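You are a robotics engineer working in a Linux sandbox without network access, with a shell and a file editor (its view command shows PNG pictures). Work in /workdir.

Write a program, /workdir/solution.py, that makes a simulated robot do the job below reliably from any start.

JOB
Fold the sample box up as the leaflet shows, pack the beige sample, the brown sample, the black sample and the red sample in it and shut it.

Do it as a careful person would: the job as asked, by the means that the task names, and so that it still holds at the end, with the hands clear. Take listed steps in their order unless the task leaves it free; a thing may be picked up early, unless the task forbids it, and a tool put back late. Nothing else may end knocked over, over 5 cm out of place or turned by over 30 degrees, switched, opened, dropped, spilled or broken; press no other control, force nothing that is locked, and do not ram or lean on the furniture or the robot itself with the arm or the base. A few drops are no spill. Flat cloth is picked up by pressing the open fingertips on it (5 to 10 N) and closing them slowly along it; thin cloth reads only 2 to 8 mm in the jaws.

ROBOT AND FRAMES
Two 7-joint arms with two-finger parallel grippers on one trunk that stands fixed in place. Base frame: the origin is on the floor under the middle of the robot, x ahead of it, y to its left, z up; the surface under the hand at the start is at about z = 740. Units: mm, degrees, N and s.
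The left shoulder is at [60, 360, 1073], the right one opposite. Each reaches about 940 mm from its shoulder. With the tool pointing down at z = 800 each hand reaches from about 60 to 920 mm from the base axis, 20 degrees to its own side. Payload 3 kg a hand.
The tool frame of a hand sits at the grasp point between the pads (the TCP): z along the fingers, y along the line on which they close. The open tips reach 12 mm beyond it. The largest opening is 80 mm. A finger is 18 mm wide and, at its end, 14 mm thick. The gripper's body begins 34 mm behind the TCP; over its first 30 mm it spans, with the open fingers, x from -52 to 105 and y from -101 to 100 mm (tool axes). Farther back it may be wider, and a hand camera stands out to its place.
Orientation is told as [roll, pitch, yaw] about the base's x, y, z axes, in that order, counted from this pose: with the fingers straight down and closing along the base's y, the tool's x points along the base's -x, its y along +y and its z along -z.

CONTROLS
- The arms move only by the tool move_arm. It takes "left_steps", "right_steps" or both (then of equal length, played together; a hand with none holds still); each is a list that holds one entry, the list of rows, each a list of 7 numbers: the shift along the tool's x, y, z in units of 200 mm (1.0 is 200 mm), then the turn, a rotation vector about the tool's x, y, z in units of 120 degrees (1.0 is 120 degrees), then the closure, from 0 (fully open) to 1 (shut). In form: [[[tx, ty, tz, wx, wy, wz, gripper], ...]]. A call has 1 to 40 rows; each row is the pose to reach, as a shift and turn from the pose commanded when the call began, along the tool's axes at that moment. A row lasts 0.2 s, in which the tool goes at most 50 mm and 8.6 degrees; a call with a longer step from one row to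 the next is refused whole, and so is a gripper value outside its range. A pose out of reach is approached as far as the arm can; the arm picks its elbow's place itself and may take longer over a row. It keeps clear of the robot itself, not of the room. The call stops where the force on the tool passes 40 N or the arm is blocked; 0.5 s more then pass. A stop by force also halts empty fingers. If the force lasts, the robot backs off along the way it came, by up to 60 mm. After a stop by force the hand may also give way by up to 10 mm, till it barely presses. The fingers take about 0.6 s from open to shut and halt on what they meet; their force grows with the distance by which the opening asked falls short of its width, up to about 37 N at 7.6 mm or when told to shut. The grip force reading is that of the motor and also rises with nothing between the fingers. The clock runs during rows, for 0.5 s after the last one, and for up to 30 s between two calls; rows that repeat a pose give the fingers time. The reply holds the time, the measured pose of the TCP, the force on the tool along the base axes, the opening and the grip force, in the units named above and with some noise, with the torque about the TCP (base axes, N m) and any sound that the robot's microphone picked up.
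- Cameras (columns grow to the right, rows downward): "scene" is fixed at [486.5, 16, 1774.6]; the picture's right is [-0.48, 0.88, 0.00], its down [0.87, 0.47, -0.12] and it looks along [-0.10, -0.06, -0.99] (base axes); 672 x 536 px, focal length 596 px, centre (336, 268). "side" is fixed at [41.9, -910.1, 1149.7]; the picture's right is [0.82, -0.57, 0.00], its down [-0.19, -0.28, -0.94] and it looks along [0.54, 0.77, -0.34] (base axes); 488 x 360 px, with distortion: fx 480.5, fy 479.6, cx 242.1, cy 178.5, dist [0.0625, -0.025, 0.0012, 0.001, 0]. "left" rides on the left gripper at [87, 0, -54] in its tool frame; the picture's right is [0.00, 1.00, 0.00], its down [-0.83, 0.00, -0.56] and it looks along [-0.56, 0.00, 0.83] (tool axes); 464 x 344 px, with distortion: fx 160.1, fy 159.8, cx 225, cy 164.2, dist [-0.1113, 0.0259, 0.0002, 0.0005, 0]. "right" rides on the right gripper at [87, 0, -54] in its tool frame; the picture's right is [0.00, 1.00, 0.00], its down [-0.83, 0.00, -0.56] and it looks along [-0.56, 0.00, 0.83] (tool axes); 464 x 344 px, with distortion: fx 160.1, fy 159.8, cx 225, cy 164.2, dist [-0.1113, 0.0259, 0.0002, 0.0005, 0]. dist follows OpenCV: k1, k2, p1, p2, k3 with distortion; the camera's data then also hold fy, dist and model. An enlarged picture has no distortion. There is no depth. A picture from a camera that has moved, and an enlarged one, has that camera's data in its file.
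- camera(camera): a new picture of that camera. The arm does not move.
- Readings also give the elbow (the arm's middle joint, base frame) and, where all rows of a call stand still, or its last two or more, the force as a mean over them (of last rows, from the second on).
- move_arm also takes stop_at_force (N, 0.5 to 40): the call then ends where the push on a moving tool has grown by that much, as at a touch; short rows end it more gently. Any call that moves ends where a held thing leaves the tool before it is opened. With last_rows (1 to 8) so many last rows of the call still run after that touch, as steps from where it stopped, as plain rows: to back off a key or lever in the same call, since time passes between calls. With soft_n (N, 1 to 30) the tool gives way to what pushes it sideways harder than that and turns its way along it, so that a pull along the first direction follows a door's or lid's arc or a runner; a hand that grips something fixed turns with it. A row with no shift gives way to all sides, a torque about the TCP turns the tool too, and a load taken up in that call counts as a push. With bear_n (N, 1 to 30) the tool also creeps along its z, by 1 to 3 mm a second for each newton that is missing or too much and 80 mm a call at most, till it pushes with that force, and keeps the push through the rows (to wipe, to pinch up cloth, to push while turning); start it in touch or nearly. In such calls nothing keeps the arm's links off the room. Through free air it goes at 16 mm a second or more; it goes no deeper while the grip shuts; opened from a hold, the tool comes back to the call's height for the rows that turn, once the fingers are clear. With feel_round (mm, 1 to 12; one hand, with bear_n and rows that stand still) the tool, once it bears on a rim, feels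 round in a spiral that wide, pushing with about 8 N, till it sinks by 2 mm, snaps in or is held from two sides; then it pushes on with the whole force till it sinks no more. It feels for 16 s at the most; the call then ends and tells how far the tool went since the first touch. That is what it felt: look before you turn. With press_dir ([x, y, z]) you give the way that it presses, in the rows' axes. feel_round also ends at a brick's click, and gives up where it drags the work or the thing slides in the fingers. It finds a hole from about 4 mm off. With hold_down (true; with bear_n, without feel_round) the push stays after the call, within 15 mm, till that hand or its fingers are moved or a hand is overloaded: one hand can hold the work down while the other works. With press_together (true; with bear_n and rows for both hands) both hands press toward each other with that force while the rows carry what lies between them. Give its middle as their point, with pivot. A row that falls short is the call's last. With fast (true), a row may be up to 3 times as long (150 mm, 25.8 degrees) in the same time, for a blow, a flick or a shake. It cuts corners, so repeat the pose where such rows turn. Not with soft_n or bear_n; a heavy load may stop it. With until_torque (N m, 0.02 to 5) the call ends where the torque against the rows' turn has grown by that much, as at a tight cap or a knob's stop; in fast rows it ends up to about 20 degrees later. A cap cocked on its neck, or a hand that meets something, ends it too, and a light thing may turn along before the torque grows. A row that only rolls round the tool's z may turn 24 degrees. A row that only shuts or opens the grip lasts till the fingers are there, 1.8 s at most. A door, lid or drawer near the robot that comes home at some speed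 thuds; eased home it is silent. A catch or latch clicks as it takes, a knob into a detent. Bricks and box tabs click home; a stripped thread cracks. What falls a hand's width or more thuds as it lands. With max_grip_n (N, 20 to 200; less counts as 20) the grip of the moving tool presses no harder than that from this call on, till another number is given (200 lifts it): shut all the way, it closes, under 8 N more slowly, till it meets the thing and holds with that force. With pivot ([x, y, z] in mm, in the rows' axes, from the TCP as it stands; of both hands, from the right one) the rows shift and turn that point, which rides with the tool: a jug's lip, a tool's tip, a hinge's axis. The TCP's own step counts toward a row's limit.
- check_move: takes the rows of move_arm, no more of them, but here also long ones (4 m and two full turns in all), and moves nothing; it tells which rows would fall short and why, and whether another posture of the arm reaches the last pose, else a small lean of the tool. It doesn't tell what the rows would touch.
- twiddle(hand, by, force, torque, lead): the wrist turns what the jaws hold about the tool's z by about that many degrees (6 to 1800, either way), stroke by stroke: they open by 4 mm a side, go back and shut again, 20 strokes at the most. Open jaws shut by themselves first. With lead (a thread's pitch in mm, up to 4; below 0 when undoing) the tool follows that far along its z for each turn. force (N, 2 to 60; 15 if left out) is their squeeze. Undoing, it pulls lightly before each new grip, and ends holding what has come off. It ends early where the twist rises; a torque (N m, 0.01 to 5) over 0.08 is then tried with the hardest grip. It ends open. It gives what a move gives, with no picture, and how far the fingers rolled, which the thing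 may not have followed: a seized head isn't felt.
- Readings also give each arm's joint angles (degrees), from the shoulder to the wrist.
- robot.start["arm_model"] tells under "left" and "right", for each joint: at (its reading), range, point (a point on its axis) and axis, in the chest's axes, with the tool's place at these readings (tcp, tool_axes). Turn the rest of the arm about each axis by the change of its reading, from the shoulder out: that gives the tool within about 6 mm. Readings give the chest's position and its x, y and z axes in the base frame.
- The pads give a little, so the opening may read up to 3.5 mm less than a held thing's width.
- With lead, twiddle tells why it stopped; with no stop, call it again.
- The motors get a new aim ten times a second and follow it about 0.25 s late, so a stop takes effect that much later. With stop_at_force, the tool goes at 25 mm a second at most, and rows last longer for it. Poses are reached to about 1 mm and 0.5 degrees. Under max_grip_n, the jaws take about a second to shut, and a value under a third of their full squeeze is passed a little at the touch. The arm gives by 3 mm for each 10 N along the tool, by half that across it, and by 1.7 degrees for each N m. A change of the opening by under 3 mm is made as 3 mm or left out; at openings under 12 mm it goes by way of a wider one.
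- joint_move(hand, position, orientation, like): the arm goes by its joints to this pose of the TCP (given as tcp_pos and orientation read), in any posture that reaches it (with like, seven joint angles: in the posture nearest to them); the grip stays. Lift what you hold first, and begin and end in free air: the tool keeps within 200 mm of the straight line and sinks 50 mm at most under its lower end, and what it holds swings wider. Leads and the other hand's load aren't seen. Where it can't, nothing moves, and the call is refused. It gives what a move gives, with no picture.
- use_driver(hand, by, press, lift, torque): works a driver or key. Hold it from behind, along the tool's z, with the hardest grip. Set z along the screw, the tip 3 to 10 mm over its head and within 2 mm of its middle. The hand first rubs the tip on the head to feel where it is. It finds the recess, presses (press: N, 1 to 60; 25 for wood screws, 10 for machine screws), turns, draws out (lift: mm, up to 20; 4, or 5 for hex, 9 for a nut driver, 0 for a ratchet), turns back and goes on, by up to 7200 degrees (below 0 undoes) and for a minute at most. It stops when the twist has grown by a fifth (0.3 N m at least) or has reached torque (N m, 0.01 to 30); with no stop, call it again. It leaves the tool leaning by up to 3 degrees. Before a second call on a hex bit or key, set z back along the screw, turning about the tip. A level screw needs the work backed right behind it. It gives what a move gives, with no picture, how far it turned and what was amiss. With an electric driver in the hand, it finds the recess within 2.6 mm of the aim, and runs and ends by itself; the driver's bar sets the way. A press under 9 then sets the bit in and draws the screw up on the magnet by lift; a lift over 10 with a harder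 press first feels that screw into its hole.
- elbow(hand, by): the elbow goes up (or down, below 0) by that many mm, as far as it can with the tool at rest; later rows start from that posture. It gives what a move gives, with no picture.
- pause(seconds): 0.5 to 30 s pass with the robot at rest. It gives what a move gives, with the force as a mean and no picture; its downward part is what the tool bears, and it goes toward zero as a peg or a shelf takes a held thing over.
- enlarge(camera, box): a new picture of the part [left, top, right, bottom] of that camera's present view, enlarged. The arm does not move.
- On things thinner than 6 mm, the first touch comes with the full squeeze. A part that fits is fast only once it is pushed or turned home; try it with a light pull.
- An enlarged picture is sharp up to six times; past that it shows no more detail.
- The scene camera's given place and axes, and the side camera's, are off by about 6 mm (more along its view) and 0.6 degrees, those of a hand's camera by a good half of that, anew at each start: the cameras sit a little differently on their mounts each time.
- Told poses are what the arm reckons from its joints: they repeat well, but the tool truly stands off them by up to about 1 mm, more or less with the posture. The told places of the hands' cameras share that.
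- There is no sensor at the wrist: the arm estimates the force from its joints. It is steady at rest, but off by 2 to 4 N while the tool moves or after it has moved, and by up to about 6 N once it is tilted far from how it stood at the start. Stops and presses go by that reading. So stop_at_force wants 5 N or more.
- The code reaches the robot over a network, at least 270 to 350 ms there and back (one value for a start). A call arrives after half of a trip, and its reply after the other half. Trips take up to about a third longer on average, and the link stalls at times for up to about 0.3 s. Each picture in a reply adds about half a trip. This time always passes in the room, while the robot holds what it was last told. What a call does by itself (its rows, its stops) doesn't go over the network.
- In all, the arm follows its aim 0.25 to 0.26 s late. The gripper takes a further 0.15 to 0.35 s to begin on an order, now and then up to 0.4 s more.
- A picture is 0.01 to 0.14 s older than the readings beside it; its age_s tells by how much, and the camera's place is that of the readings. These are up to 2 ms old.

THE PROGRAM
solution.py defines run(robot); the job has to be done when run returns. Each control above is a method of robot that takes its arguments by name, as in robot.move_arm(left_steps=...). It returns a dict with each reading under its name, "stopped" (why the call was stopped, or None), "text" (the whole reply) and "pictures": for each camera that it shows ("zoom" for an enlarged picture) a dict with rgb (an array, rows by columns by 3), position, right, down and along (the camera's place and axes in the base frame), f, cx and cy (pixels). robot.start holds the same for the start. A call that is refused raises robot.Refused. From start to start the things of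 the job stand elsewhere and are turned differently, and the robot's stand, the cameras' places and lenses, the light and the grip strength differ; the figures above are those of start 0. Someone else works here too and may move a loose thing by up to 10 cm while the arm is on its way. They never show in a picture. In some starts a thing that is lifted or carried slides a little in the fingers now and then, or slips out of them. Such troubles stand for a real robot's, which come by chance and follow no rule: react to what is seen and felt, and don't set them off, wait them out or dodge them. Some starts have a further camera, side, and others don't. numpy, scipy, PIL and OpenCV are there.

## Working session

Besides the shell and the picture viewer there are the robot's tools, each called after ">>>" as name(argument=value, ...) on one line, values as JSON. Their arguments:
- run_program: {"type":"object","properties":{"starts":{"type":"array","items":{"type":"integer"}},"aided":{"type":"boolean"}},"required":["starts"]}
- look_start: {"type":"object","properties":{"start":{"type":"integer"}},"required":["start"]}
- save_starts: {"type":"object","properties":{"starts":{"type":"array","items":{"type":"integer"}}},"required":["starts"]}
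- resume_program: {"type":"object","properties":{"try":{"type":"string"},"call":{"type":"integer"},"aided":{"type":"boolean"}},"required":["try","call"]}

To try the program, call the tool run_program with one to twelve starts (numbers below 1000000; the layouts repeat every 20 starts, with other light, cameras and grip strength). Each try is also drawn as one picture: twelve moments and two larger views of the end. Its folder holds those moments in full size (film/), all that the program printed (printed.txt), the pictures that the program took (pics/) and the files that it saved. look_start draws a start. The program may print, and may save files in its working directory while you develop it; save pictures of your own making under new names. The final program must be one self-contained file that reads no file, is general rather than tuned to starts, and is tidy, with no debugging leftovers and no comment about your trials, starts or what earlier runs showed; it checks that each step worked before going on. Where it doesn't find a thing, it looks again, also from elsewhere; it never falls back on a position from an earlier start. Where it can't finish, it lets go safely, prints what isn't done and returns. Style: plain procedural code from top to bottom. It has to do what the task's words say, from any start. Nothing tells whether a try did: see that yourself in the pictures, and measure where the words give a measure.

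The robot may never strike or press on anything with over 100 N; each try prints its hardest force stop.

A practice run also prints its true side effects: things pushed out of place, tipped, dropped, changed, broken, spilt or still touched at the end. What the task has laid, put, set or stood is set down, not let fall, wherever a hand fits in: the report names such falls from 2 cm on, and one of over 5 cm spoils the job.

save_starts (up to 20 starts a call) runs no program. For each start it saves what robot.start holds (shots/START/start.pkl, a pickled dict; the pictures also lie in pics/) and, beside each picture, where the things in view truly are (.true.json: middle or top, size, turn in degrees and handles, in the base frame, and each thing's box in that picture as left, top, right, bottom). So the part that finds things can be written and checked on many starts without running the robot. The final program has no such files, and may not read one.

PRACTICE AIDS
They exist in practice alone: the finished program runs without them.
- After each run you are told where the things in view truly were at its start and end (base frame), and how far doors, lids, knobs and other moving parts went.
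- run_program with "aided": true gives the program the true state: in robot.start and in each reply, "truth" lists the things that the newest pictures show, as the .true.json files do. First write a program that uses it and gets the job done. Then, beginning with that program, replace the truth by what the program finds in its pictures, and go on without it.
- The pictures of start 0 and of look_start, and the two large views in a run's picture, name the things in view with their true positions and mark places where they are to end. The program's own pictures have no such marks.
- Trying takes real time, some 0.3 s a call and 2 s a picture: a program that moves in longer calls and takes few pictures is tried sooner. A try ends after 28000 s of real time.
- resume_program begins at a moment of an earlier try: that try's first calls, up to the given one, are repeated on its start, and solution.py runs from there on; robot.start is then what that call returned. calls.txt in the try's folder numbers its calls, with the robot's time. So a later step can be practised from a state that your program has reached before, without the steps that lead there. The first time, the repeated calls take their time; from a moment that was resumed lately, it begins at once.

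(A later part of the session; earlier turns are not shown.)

View /workdir/runs/064_start127/film.png

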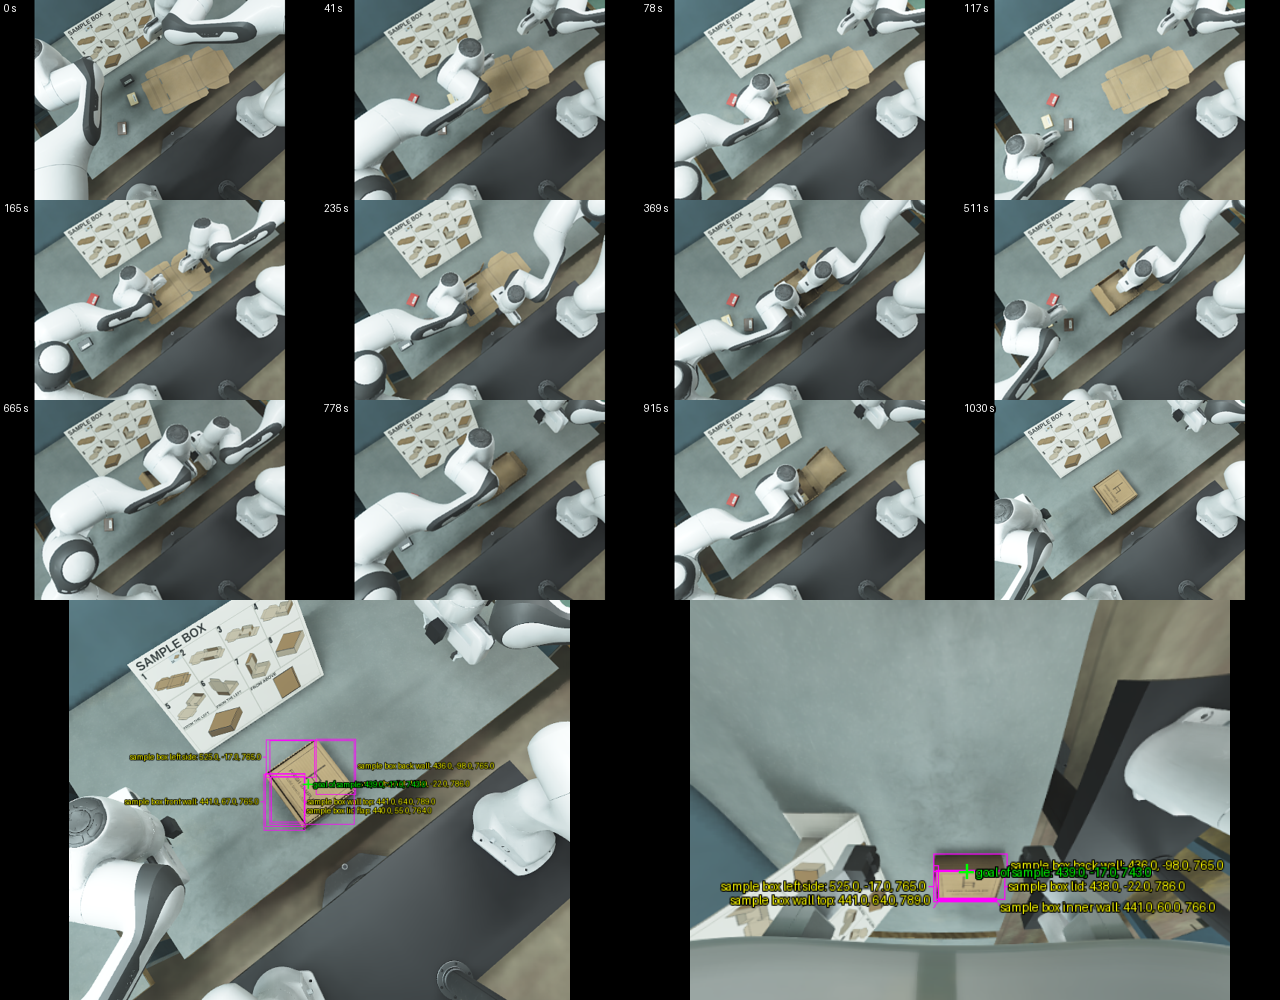

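```bash
cd /workdir && cat > /tmp/ends.py <<'E'
import sys,glob
from PIL import Image, ImageDraw
ds=sorted(glob.glob(f'/workdir/runs/{sys.argv[1]}_start*'))
W,H=420,335
m=Image.new('RGB',(W*4,H*((len(ds)+3)//4)))
for i,d in enumerate(ds):
    im=Image.open(sorted(glob.glob(d+'/film/*.png'))[-1]).convert('RGB').resize((W,H),Image.LANCZOS)
    ImageDraw.Draw(im).text((4,4),d.split('start')[-1],fill=(255,255,0))
    m.paste(im,(i%4*W,i//4*H))
m.save('/tmp/v.png')
E
python3 /tmp/ends.py 064
```

```text
(no output)
```

View /tmp/v.png

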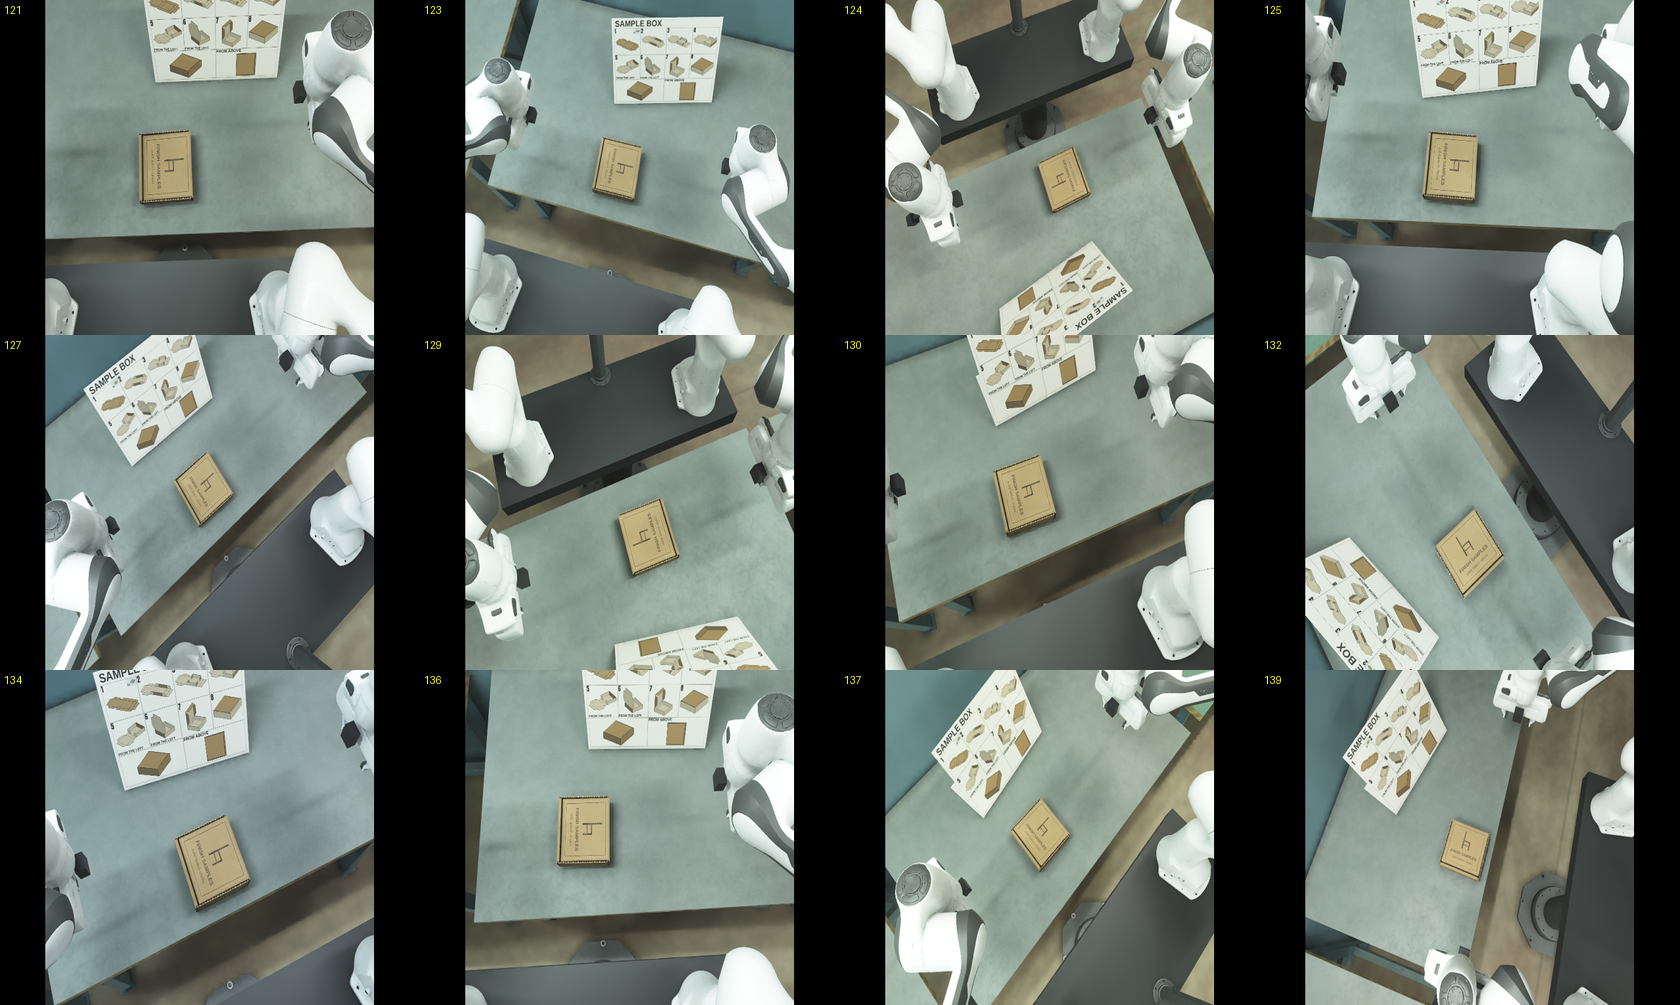

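```bash
cd /workdir && head -5 runs/064_start125/calls.txt | cut -c1-250; for s in 121 125 127 130 137; do echo == $s; grep -n -i "stop\|reach" runs/064_start$s/calls.txt | grep -v "stop_at_force" | cut -c1-200 | head -20; done
```

```text
1 1.9 s move_arm
2 2.4 s camera
3 3.0 s camera
4 5.2 s move_arm
5 5.7 s camera
== 121
== 125
== 127
== 130
== 137
```

```bash
cd /workdir
cmp solution.py backup/solution_064.py && echo same
```

```text
same
```

>>> run_program(starts=[140,142,145,146,148,150,151,152,153,155,156,158])

```text
start 140: the program ran to its end; ended at 908 s after 433 calls; force stops 2, the hardest at 40 N; side effects: none; picture: runs/065_start140/film.png
truly, at the start (base frame, mm): sample box middle [405.0, -167.0, 741.0], turned -169.0 degrees; sample middle [653.0, 170.0, 749.0], turned -1.0 degrees; sample box inside top [406.0, -168.0, 743.0], turned -169.0 degrees; sample middle [431.0, 160.0, 749.0], turned -92.0 degrees; sample middle [575.0, 78.0, 749.0], turned 35.0 degrees; sample middle [629.0, -69.0, 749.0], turned -152.0 degrees; leaflet middle [727.0, -374.0, 873.0], turned -98.0 degrees; sample box left lid wing middle [544.0, -352.0, 741.0], turned to 0.0 degrees (shut 90.0, open 0.0); sample box left back ear middle [533.0, -248.0, 741.0], turned to 0.0 degrees (shut 90.0, open 0.0); sample box lid middle [445.0, -368.0, 741.0], turned to 0.0 degrees (shut 90.0, open 0.0); sample box back wall middle [426.0, -270.0, 741.0], turned to -0.0 degrees (shut 90.0, open 0.0); sample box left side middle [513.0, -145.0, 741.0], turned to 0.0 degrees (shut 90.0, open 0.0); sample box lid flap middle [464.0, -462.0, 741.0], turned to 0.0 degrees (shut 90.0, open 0.0); sample box right lid wing middle [348.0, -390.0,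 741.0], turned to 0.0 degrees (shut 90.0, open 0.0); sample box left front ear middle [492.0, -40.0, 741.0], turned to -0.0 degrees (shut 90.0, open 0.0); sample box right back ear middle [318.0, -291.0, 741.0], turned to 0.0 degrees (shut 90.0, open 0.0)
truly, at the end (base frame, mm): sample box middle [414.0, -12.0, 741.0], turned -180.0 degrees; sample middle [362.0, -5.0, 752.0], turned 91.0 degrees; sample box inside top [414.0, -14.0, 743.0], turned -180.0 degrees; sample middle [413.0, -5.0, 752.0], turned -90.0 degrees; sample middle [467.0, -4.0, 752.0], turned 90.0 degrees; sample middle [415.0, -64.0, 752.0], turned -178.0 degrees; leaflet middle [727.0, -374.0, 873.0], turned -98.0 degrees; sample box wall top middle [414.0, 66.0, 789.0], turned to 87.3 degrees (shut 90.0, open 0.0); sample box left front ear middle [471.0, 66.0, 765.0], turned to 89.6 degrees (shut 90.0, open 0.0); sample box front wall middle [414.0, 69.0, 765.0], turned to 89.4 degrees (shut 90.0, open 0.0); sample box inner wall middle [414.0, 62.0, 766.0], turned to 91.8 degrees (shut 90.0, open 0.0); sample box lid flap middle [414.0, 58.0, 763.0], turned to 84.7 degrees (shut 90.0, open 0.0); sample box right front ear middle [357.0, 66.0, 765.0], turned to 89.6 degrees (shut 90.0, open 0.0); sample box lid middle [414.0, -19.0, 785.0], turned to 95.0 degrees (shut 90.0, open 0.0); sample box left side middle [501.0, -12.0, 765.0], turned to 89.8 degrees (shut 90.0, open 0.0); sample box left back ear middle [475.0, -91.0, 765.0], turned to 89.4 degrees (shut 90.0, open 0.0)
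truly, parts that move: sample box left lid wing turns from 90 (shut) to 0 (open) degrees: 0 at the start, 0 to 155.6 on the way, 91.7 at the end; sample box left back ear turns from 90 (shut) to 0 (open) degrees: 0 at the start, -54.2 to 156.5 on the way, 89.4 at the end; sample box lid turns from 90 (shut) to 0 (open) degrees: 0 at the start, -0.9 to 95 on the way, 95 at the end; sample box back wall turns from 90 (shut) to 0 (open) degrees: -0 at the start, -0 to 90.6 on the way, 87.5 at the end; sample box left side turns from 90 (shut) to 0 (open) degrees: 0 at the start, 0 to 153.3 on the way, 89.8 at the end; sample box lid flap turns from 90 (shut) to 0 (open) degrees: 0 at the start, 0 to 133.2 on the way, 84.7 at the end; sample box right lid wing turns from 90 (shut) to 0 (open) degrees: 0 at the start, 0 to 158.5 on the way, 93.5 at the end; sample box left front ear turns from 90 (shut) to 0 (open) degrees: -0 at the start, -53 to 157.9 on the way, 89.6 at the end
pack the red sample: the sample slipped out of the fingers
The box is folded, packed and shut.

start 142: the program ran to its end; ended at 904 s after 428 calls; force stops 1, the hardest at 40 N; side effects: none; picture: runs/065_start142/film.png
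truly, at the start (base frame, mm): sample box middle [542.0, -235.0, 741.0], turned 179.0 degrees; sample middle [728.0, 211.0, 749.0], turned 142.0 degrees; sample box inside top [542.0, -236.0, 743.0], turned 179.0 degrees; sample middle [499.0, 140.0, 749.0], turned -111.0 degrees; sample middle [535.0, 24.0, 749.0], turned 73.0 degrees; sample middle [801.0, 21.0, 749.0], turned -41.0 degrees; sample box left side middle [652.0, -237.0, 741.0], turned to 0.0 degrees (shut 90.0, open 0.0); sample box left back ear middle [650.0, -341.0, 741.0], turned to 0.0 degrees (shut 90.0, open 0.0); sample box back wall middle [540.0, -340.0, 741.0], turned to -0.0 degrees (shut 90.0, open 0.0); sample box left front ear middle [654.0, -129.0, 741.0], turned to -0.0 degrees (shut 90.0, open 0.0); sample box front wall middle [544.0, -129.0, 741.0], turned to -0.0 degrees (shut 90.0, open 0.0); leaflet middle [916.0, -289.0, 873.0], turned -82.0 degrees; sample box left lid wing middle [638.0, -445.0, 741.0], turned to 0.0 degrees (shut 90.0, open 0.0); sample box wall top middle [545.0, -102.0, 741.0], turned to -0.0 degrees (shut 90.0, open 0.0); sample box lid middle [538.0, -440.0, 741.0], turned to 0.0 degrees (shut 90.0, open 0.0); sample box right side middle [432.0, -233.0, 741.0], turned to -0.0 degrees (shut 90.0, open 0.0)
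truly, at the end (base frame, mm): sample box middle [548.0, -15.0, 741.0], turned -179.0 degrees; sample middle [497.0, -6.0, 752.0], turned -89.0 degrees; sample box inside top [548.0, -17.0, 743.0], turned -179.0 degrees; sample middle [549.0, -5.0, 752.0], turned -89.0 degrees; sample middle [603.0, -4.0, 752.0], turned 90.0 degrees; sample middle [550.0, -68.0, 752.0], turned 1.0 degrees; sample box wall top middle [547.0, 63.0, 789.0], turned to 84.1 degrees (shut 90.0, open 0.0); sample box front wall middle [547.0, 67.0, 765.0], turned to 89.4 degrees (shut 90.0, open 0.0); sample box inner wall middle [547.0, 60.0, 766.0], turned to 95.0 degrees (shut 90.0, open 0.0); sample box left front ear middle [605.0, 64.0, 765.0], turned to 89.6 degrees (shut 90.0, open 0.0); sample box right front ear middle [490.0, 63.0, 765.0], turned to 89.6 degrees (shut 90.0, open 0.0); sample box lid flap middle [547.0, 56.0, 763.0], turned to 87.4 degrees (shut 90.0, open 0.0); sample box lid middle [548.0, -20.0, 785.0], turned to 92.8 degrees (shut 90.0, open 0.0); sample box back wall middle [549.0, -97.0, 765.0], turned to 89.7 degrees (shut 90.0, open 0.0); sample box right back ear middle [489.0, -94.0, 765.0], turned to 89.6 degrees (shut 90.0, open 0.0); sample box left back ear middle [609.0, -93.0, 765.0], turned to 89.6 degrees (shut 90.0, open 0.0)
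truly, parts that move: sample box left side turns from 90 (shut) to 0 (open) degrees: 0 at the start, 0 to 146.5 on the way, 89.5 at the end; sample box left back ear turns from 90 (shut) to 0 (open) degrees: 0 at the start, -27.9 to 155.2 on the way, 89.6 at the end; sample box back wall turns from 90 (shut) to 0 (open) degrees: -0 at the start, -0 to 90.6 on the way, 89.7 at the end; sample box left front ear turns from 90 (shut) to 0 (open) degrees: -0 at the start, -27.9 to 154.4 on the way, 89.6 at the end; sample box front wall turns from 90 (shut) to 0 (open) degrees: -0 at the start, -0 to 90.7 on the way, 89.4 at the end; sample box left lid wing turns from 90 (shut) to 0 (open) degrees: 0 at the start, 0 to 152.7 on the way, 89.9 at the end; sample box wall top turns from 90 (shut) to 0 (open) degrees: -0 at the start, -0.5 to 98.1 on the way, 84.1 at the end; sample box lid turns from 90 (shut) to 0 (open) degrees: 0 at the start, -1.4 to 92.8 on the way, 92.8 at the end
The box is folded, packed and shut.

start 145: the program ran to its end; ended at 531 s after 268 calls; force stops 2, the hardest at 40 N; side effects: none; picture: runs/065_start145/film.png
truly, at the start (base frame, mm): sample box middle [388.0, -197.0, 741.0], turned 174.0 degrees; sample middle [542.0, 206.0, 749.0], turned 38.0 degrees; sample box inside top [388.0, -199.0, 743.0], turned 174.0 degrees; sample middle [336.0, 262.0, 749.0], turned 175.0 degrees; sample middle [448.0, 137.0, 749.0], turned 74.0 degrees; sample middle [356.0, 118.0, 749.0], turned -160.0 degrees; sample box left side middle [498.0, -209.0, 741.0], turned to 0.0 degrees (shut 90.0, open 0.0); sample box left back ear middle [486.0, -313.0, 741.0], turned to 0.0 degrees (shut 90.0, open 0.0);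 leaflet middle [706.0, -83.0, 873.0], turned -83.0 degrees; sample box left front ear middle [509.0, -102.0, 741.0], turned to -0.0 degrees (shut 90.0, open 0.0); sample box back wall middle [377.0, -302.0, 741.0], turned to -0.0 degrees (shut 90.0, open 0.0); sample box inner wall middle [406.0, -39.0, 741.0], turned to 0.0 degrees (shut 90.0, open 0.0); sample box front wall middle [400.0, -92.0, 741.0], turned to -0.0 degrees (shut 90.0, open 0.0); sample box left lid wing middle [465.0, -415.0, 741.0], turned to 0.0 degrees (shut 90.0, open 0.0); sample box wall top middle [403.0, -66.0, 741.0], turned to -0.0 degrees (shut 90.0, open 0.0); sample box lid middle [366.0, -401.0, 741.0], turned to 0.0 degrees (shut 90.0, open 0.0)
truly, at the end (base frame, mm): sample box middle [359.0, -3.0, 741.0], turned -180.0 degrees; sample middle [600.0, 251.0, 749.0], turned 38.0 degrees; sample box inside top [359.0, -5.0, 743.0], turned -180.0 degrees; sample middle [451.0, 300.0, 749.0], turned -180.0 degrees; sample middle [551.0, 350.0, 749.0], turned 74.0 degrees; sample middle [660.0, 350.0, 749.0], turned -160.0 degrees; sample box lid flap middle [360.0, -304.0, 742.0], turned to 0.3 degrees (shut 90.0, open 0.0); sample box inner wall middle [358.0, 155.0, 742.0], turned to 0.3 degrees (shut 90.0, open 0.0); sample box left lid wing middle [460.0, -211.0, 742.0], turned to 0.8 degrees (shut 90.0, open 0.0); sample box wall top middle [359.0, 129.0, 742.0], turned to -0.4 degrees (shut 90.0, open 0.0); sample box left front ear middle [422.0, 77.0, 771.0], turned to 85.7 degrees (shut 90.0, open 0.0); sample box lid middle [360.0, -208.0, 741.0], turned to -0.0 degrees (shut 90.0, open 0.0); sample box front wall middle [359.0, 102.0, 742.0], turned to 0.1 degrees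 (shut 90.0, open 0.0); sample box right lid wing middle [260.0, -212.0, 742.0], turned to 0.8 degrees (shut 90.0, open 0.0); sample box right front ear middle [255.0, 100.0, 762.0], turned to -28.1 degrees (shut 90.0, open 0.0); sample box left side middle [450.0, -3.0, 765.0], turned to 78.2 degrees (shut 90.0, open 0.0)
truly, parts that move: sample box left side turns from 90 (shut) to 0 (open) degrees: 0 at the start, 0 to 154.4 on the way, 78.2 at the end; sample box left back ear turns from 90 (shut) to 0 (open) degrees: 0 at the start, -57.9 to 157 on the way, 84.9 at the end; sample box left front ear turns from 90 (shut) to 0 (open) degrees: -0 at the start, -56.8 to 158.5 on the way, 85.7 at the end; sample box back wall turns from 90 (shut) to 0 (open) degrees: -0 at the start, -0 to 0.2 on the way, -0 at the end; sample box inner wall turns from 90 (shut) to 0 (open) degrees: 0 at the start, 0 to 0.5 on the way, 0.3 at the end; sample box front wall turns from 90 (shut) to 0 (open) degrees: -0 at the start, -0 to 0.3 on the way, 0.1 at the end; sample box left lid wing turns from 90 (shut) to 0 (open) degrees: 0 at the start, 0 to 1 on the way, 0.8 at the end; sample box wall top turns from 90 (shut) to 0 (open) degrees: -0 at the start, -0.5 to -0 on the way, -0.4 at the end
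move the brown sample aside: the sample slipped out of the fingers
fold a front ear in: the left hand does not reach
fold a front ear in: the left hand does not reach
fold a front ear in: the left hand does not reach
fold a front ear in: the left hand does not reach
fold a front ear in: the left hand does not reach
Stopped: could not fold a front ear in.  Not done: folding the ears, locking the front wall, raising the back wall, folding the wings and the flap, packing the samples, shutting the lid.

start 146: the program ran to its end; ended at 942 s after 436 calls; force stops 3, the hardest at 40 N; side effects: none; picture: runs/065_start146/film.png
truly, at the start (base frame, mm): sample box middle [465.0, -190.0, 741.0], turned 167.0 degrees; sample middle [649.0, 236.0, 749.0], turned 5.0 degrees; sample box inside top [465.0, -192.0, 743.0], turned 167.0 degrees; sample middle [546.0, 210.0, 749.0], turned 87.0 degrees; sample middle [479.0, 102.0, 749.0], turned -43.0 degrees; sample middle [355.0, 128.0, 749.0], turned 2.0 degrees; sample box left side middle [573.0, -215.0, 741.0], turned to 0.0 degrees (shut 90.0, open 0.0); sample box left back ear middle [549.0, -317.0, 741.0], turned to 0.0 degrees (shut 90.0, open 0.0); sample box left front ear middle [597.0, -110.0, 741.0], turned to -0.0 degrees (shut 90.0, open 0.0); sample box back wall middle [442.0, -293.0, 741.0], turned to -0.0 degrees (shut 90.0, open 0.0); sample box front wall middle [489.0, -88.0, 741.0], turned to -0.0 degrees (shut 90.0, open 0.0); sample box wall top middle [495.0, -61.0, 741.0], turned to -0.0 degrees (shut 90.0, open 0.0); sample box left lid wing middle [517.0, -416.0, 741.0], turned to 0.0 degrees (shut 90.0, open 0.0); sample box inner wall middle [501.0, -36.0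, 741.0], turned to 0.0 degrees (shut 90.0, open 0.0); sample box right side middle [358.0, -166.0, 741.0], turned to 0.0 degrees (shut 90.0, open 0.0); sample box lid middle [420.0, -390.0, 741.0], turned to 0.0 degrees (shut 90.0, open 0.0)
truly, at the end (base frame, mm): sample box middle [501.0, -18.0, 741.0], turned 177.0 degrees; sample middle [449.0, -7.0, 752.0], turned 87.0 degrees; sample box inside top [501.0, -20.0, 743.0], turned 177.0 degrees; sample middle [502.0, -11.0, 752.0], turned 86.0 degrees; sample middle [555.0, -14.0, 752.0], turned 87.0 degrees; sample middle [499.0, -70.0, 752.0], turned -3.0 degrees; sample box wall top middle [505.0, 60.0, 789.0], turned to 82.9 degrees (shut 90.0, open 0.0); sample box front wall middle [505.0, 63.0, 765.0], turned to 89.4 degrees (shut 90.0, open 0.0); sample box right front ear middle [448.0, 63.0, 765.0], turned to 89.6 degrees (shut 90.0, open 0.0); sample box inner wall middle [505.0, 56.0, 766.0], turned to 96.2 degrees (shut 90.0, open 0.0); sample box lid flap middle [505.0, 52.0, 763.0], turned to 84.7 degrees (shut 90.0, open 0.0); sample box left front ear middle [562.0, 57.0, 765.0], turned to 89.6 degrees (shut 90.0, open 0.0); sample box back wall middle [497.0, -101.0, 765.0], turned to 87.5 degrees (shut 90.0, open 0.0); sample box left back ear middle [557.0, -100.0, 765.0], turned to 89.4 degrees (shut 90.0, open 0.0); sample box lid middle [501.0, -25.0, 785.0], turned to 95.0 degrees (shut 90.0, open 0.0); sample box right back ear middle [437.0, -94.0, 765.0], turned to 89.4 degrees (shut 90.0, open 0.0)
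truly, parts that move: sample box left side turns from 90 (shut) to 0 (open) degrees: 0 at the start, 0 to 152.3 on the way, 89.8 at the end; sample box left back ear turns from 90 (shut) to 0 (open) degrees: 0 at the start, -50.3 to 155.7 on the way, 89.4 at the end; sample box left front ear turns from 90 (shut) to 0 (open) degrees: -0 at the start, -50.3 to 158.2 on the way, 89.6 at the end; sample box back wall turns from 90 (shut) to 0 (open) degrees: -0 at the start, -0.1 to 90.6 on the way, 87.5 at the end; sample box front wall turns from 90 (shut) to 0 (open) degrees: -0 at the start, -0 to 90.5 on the way, 89.4 at the end; sample box wall top turns from 90 (shut) to 0 (open) degrees: -0 at the start, -0.4 to 98.1 on the way, 82.9 at the end; sample box left lid wing turns from 90 (shut) to 0 (open) degrees: 0 at the start, 0 to 155.4 on the way, 91.7 at the end; sample box inner wall turns from 90 (shut) to 0 (open) degrees: 0 at the start, 0 to 110.2 on the way, 96.2 at the end
The box is folded, packed and shut.

start 148: the program ran to its end; ended at 927 s after 443 calls; force stops 1, the hardest at 40 N; side effects: none; picture: runs/065_start148/film.png
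truly, at the start (base frame, mm): sample box middle [550.0, -263.0, 741.0], turned -162.0 degrees; sample middle [358.0, 59.0, 749.0], turned -27.0 degrees; sample box inside top [551.0, -264.0, 743.0], turned -162.0 degrees; sample middle [400.0, 184.0, 749.0], turned 35.0 degrees; sample middle [514.0, 247.0, 749.0], turned 149.0 degrees; sample middle [602.0, 67.0, 749.0], turned 66.0 degrees; sample box back wall middle [582.0, -363.0, 741.0], turned to -0.0 degrees (shut 90.0, open 0.0); sample box left side middle [655.0, -229.0, 741.0], turned to 0.0 degrees (shut 90.0, open 0.0); leaflet middle [805.0, -201.0, 873.0], turned -85.0 degrees; sample box right side middle [445.0, -296.0, 741.0], turned to 0.0 degrees (shut 90.0, open 0.0); sample box left back ear middle [687.0, -329.0, 741.0], turned to 0.0 degrees (shut 90.0, open 0.0); sample box front wall middle [518.0, -162.0, 741.0], turned to -0.0 degrees (shut 90.0, open 0.0); sample box right back ear middle [477.0, -396.0, 741.0], turned to 0.0 degrees (shut 90.0, open 0.0); sample box wall top middle [510.0, -137.0, 741.0], turned to -0.0 degrees (shut 90.0, open 0.0); sample box left front ear middle [623.0, -127.0, 741.0], turned to -0.0 degrees (shut 90.0, open 0.0); sample box lid middle [613.0, -458.0, 741.0], turned to 0.0 degrees (shut 90.0, open 0.0)
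truly, at the end (base frame, mm): sample box middle [444.0, -7.0, 741.0], turned -180.0 degrees; sample middle [393.0, 2.0, 752.0], turned 90.0 degrees; sample box inside top [444.0, -8.0, 743.0], turned -180.0 degrees; sample middle [444.0, 2.0, 752.0], turned 90.0 degrees; sample middle [499.0, 1.0, 752.0], turned -90.0 degrees; sample middle [444.0, -58.0, 752.0], turned 0.0 degrees; sample box wall top middle [444.0, 72.0, 789.0], turned to 85.0 degrees (shut 90.0, open 0.0); sample box front wall middle [444.0, 75.0, 765.0], turned to 89.4 degrees (shut 90.0, open 0.0); sample box left front ear middle [501.0, 72.0, 765.0], turned to 89.6 degrees (shut 90.0, open 0.0); sample box lid flap middle [444.0, 63.0, 774.0], turned to 88.0 degrees (shut 90.0, open 0.0); sample box inner wall middle [444.0, 68.0, 766.0], turned to 94.1 degrees (shut 90.0, open 0.0); sample box right front ear middle [386.0, 71.0, 765.0], turned to 89.6 degrees (shut 90.0, open 0.0); sample box lid middle [444.0, -14.0, 791.0], turned to 91.3 degrees (shut 90.0, open 0.0); sample box left lid wing middle [526.0, -10.0, 773.0], turned to 89.9 degrees (shut 90.0, open 0.0); sample box left side middle [531.0, -6.0, 765.0], turned to 89.4 degrees (shut 90.0, open 0.0); sample box back wall middle [445.0, -90.0, 765.0], turned to 87.2 degrees (shut 90.0, open 0.0)
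truly, parts that move: sample box back wall turns from 90 (shut) to 0 (open) degrees: -0 at the start, -0.1 to 90.6 on the way, 87.2 at the end; sample box left side turns from 90 (shut) to 0 (open) degrees: 0 at the start, 0 to 147.7 on the way, 89.4 at the end; sample box right side turns from 90 (shut) to 0 (open) degrees: 0 at the start, 0 to 152.6 on the way, 89.5 at the end; sample box left back ear turns from 90 (shut) to 0 (open) degrees: 0 at the start, -32.2 to 157.6 on the way, 89.4 at the end; sample box front wall turns from 90 (shut) to 0 (open) degrees: -0 at the start, -0 to 92.8 on the way, 89.4 at the end; sample box right back ear turns from 90 (shut) to 0 (open) degrees: 0 at the start, -51.6 to 156.9 on the way, 89.4 at the end; sample box wall top turns from 90 (shut) to 0 (open) degrees: -0 at the start, -0.4 to 97.7 on the way, 85 at the end; sample box left front ear turns from 90 (shut) to 0 (open) degrees: -0 at the start, -32.2 to 157.7 on the way, 89.6 at the end
The box is folded, packed and shut.

start 150: the program ran to its end; ended at 907 s after 420 calls; force stops 4, the hardest at 40 N; side effects: none; picture: runs/065_start150/film.png
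truly, at the start (base frame, mm): sample box middle [433.0, -218.0, 741.0], turned 162.0 degrees; sample middle [584.0, 112.0, 749.0], turned -11.0 degrees; sample box inside top [432.0, -220.0, 743.0], turned 162.0 degrees; sample middle [447.0, 320.0, 749.0], turned -104.0 degrees; sample middle [462.0, 149.0, 749.0], turned -7.0 degrees; sample middle [339.0, 40.0, 749.0], turned -68.0 degrees; sample box left side middle [538.0, -252.0, 741.0], turned to 0.0 degrees (shut 90.0, open 0.0); sample box left front ear middle [570.0, -149.0, 741.0], turned to -0.0 degrees (shut 90.0, open 0.0); leaflet middle [815.0, -184.0, 873.0], turned -82.0 degrees; sample box front wall middle [465.0, -118.0, 741.0], turned to -0.0 degrees (shut 90.0, open 0.0); sample box wall top middle [473.0, -92.0, 741.0], turned to -0.0 degrees (shut 90.0, open 0.0); sample box left back ear middle [505.0, -351.0, 741.0], turned to 0.0 degrees (shut 90.0, open 0.0); sample box inner wall middle [481.0, -67.0, 741.0], turned to 0.0 degrees (shut 90.0, open 0.0); sample box back wall middle [400.0, -318.0, 741.0], turned to -0.0 degrees (shut 90.0, open 0.0); sample box right side middle [328.0, -184.0, 741.0], turned to 0.0 degrees (shut 90.0, open 0.0); sample box right front ear middle [361.0, -82.0, 741.0], turned to -0.0 degrees (shut 90.0, open 0.0)
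truly, at the end (base frame, mm): sample box middle [454.0, -10.0, 741.0], turned 180.0 degrees; sample middle [401.0, 0.0, 752.0], turned 90.0 degrees; sample box inside top [454.0, -11.0, 743.0], turned 180.0 degrees; sample middle [454.0, -1.0, 752.0], turned -91.0 degrees; sample middle [507.0, 0.0, 752.0], turned 89.0 degrees; sample middle [454.0, -59.0, 752.0], turned 179.0 degrees; sample box wall top middle [454.0, 69.0, 789.0], turned to 81.7 degrees (shut 90.0, open 0.0); sample box front wall middle [454.0, 72.0, 765.0], turned to 89.4 degrees (shut 90.0, open 0.0); sample box inner wall middle [454.0, 65.0, 766.0], turned to 97.3 degrees (shut 90.0, open 0.0); sample box left front ear middle [512.0, 69.0, 765.0], turned to 89.6 degrees (shut 90.0, open 0.0); sample box lid flap middle [454.0, 61.0, 765.0], turned to 85.6 degrees (shut 90.0, open 0.0); sample box right front ear middle [397.0, 69.0, 765.0], turned to 89.6 degrees (shut 90.0, open 0.0); sample box lid middle [454.0, -17.0, 786.0], turned to 94.1 degrees (shut 90.0, open 0.0); sample box back wall middle [454.0, -92.0, 765.0], turned to 87.4 degrees (shut 90.0, open 0.0); sample box left side middle [541.0, -10.0, 765.0], turned to 89.6 degrees (shut 90.0, open 0.0); sample box left lid wing middle [536.0, -14.0, 768.0], turned to 90.4 degrees (shut 90.0, open 0.0)
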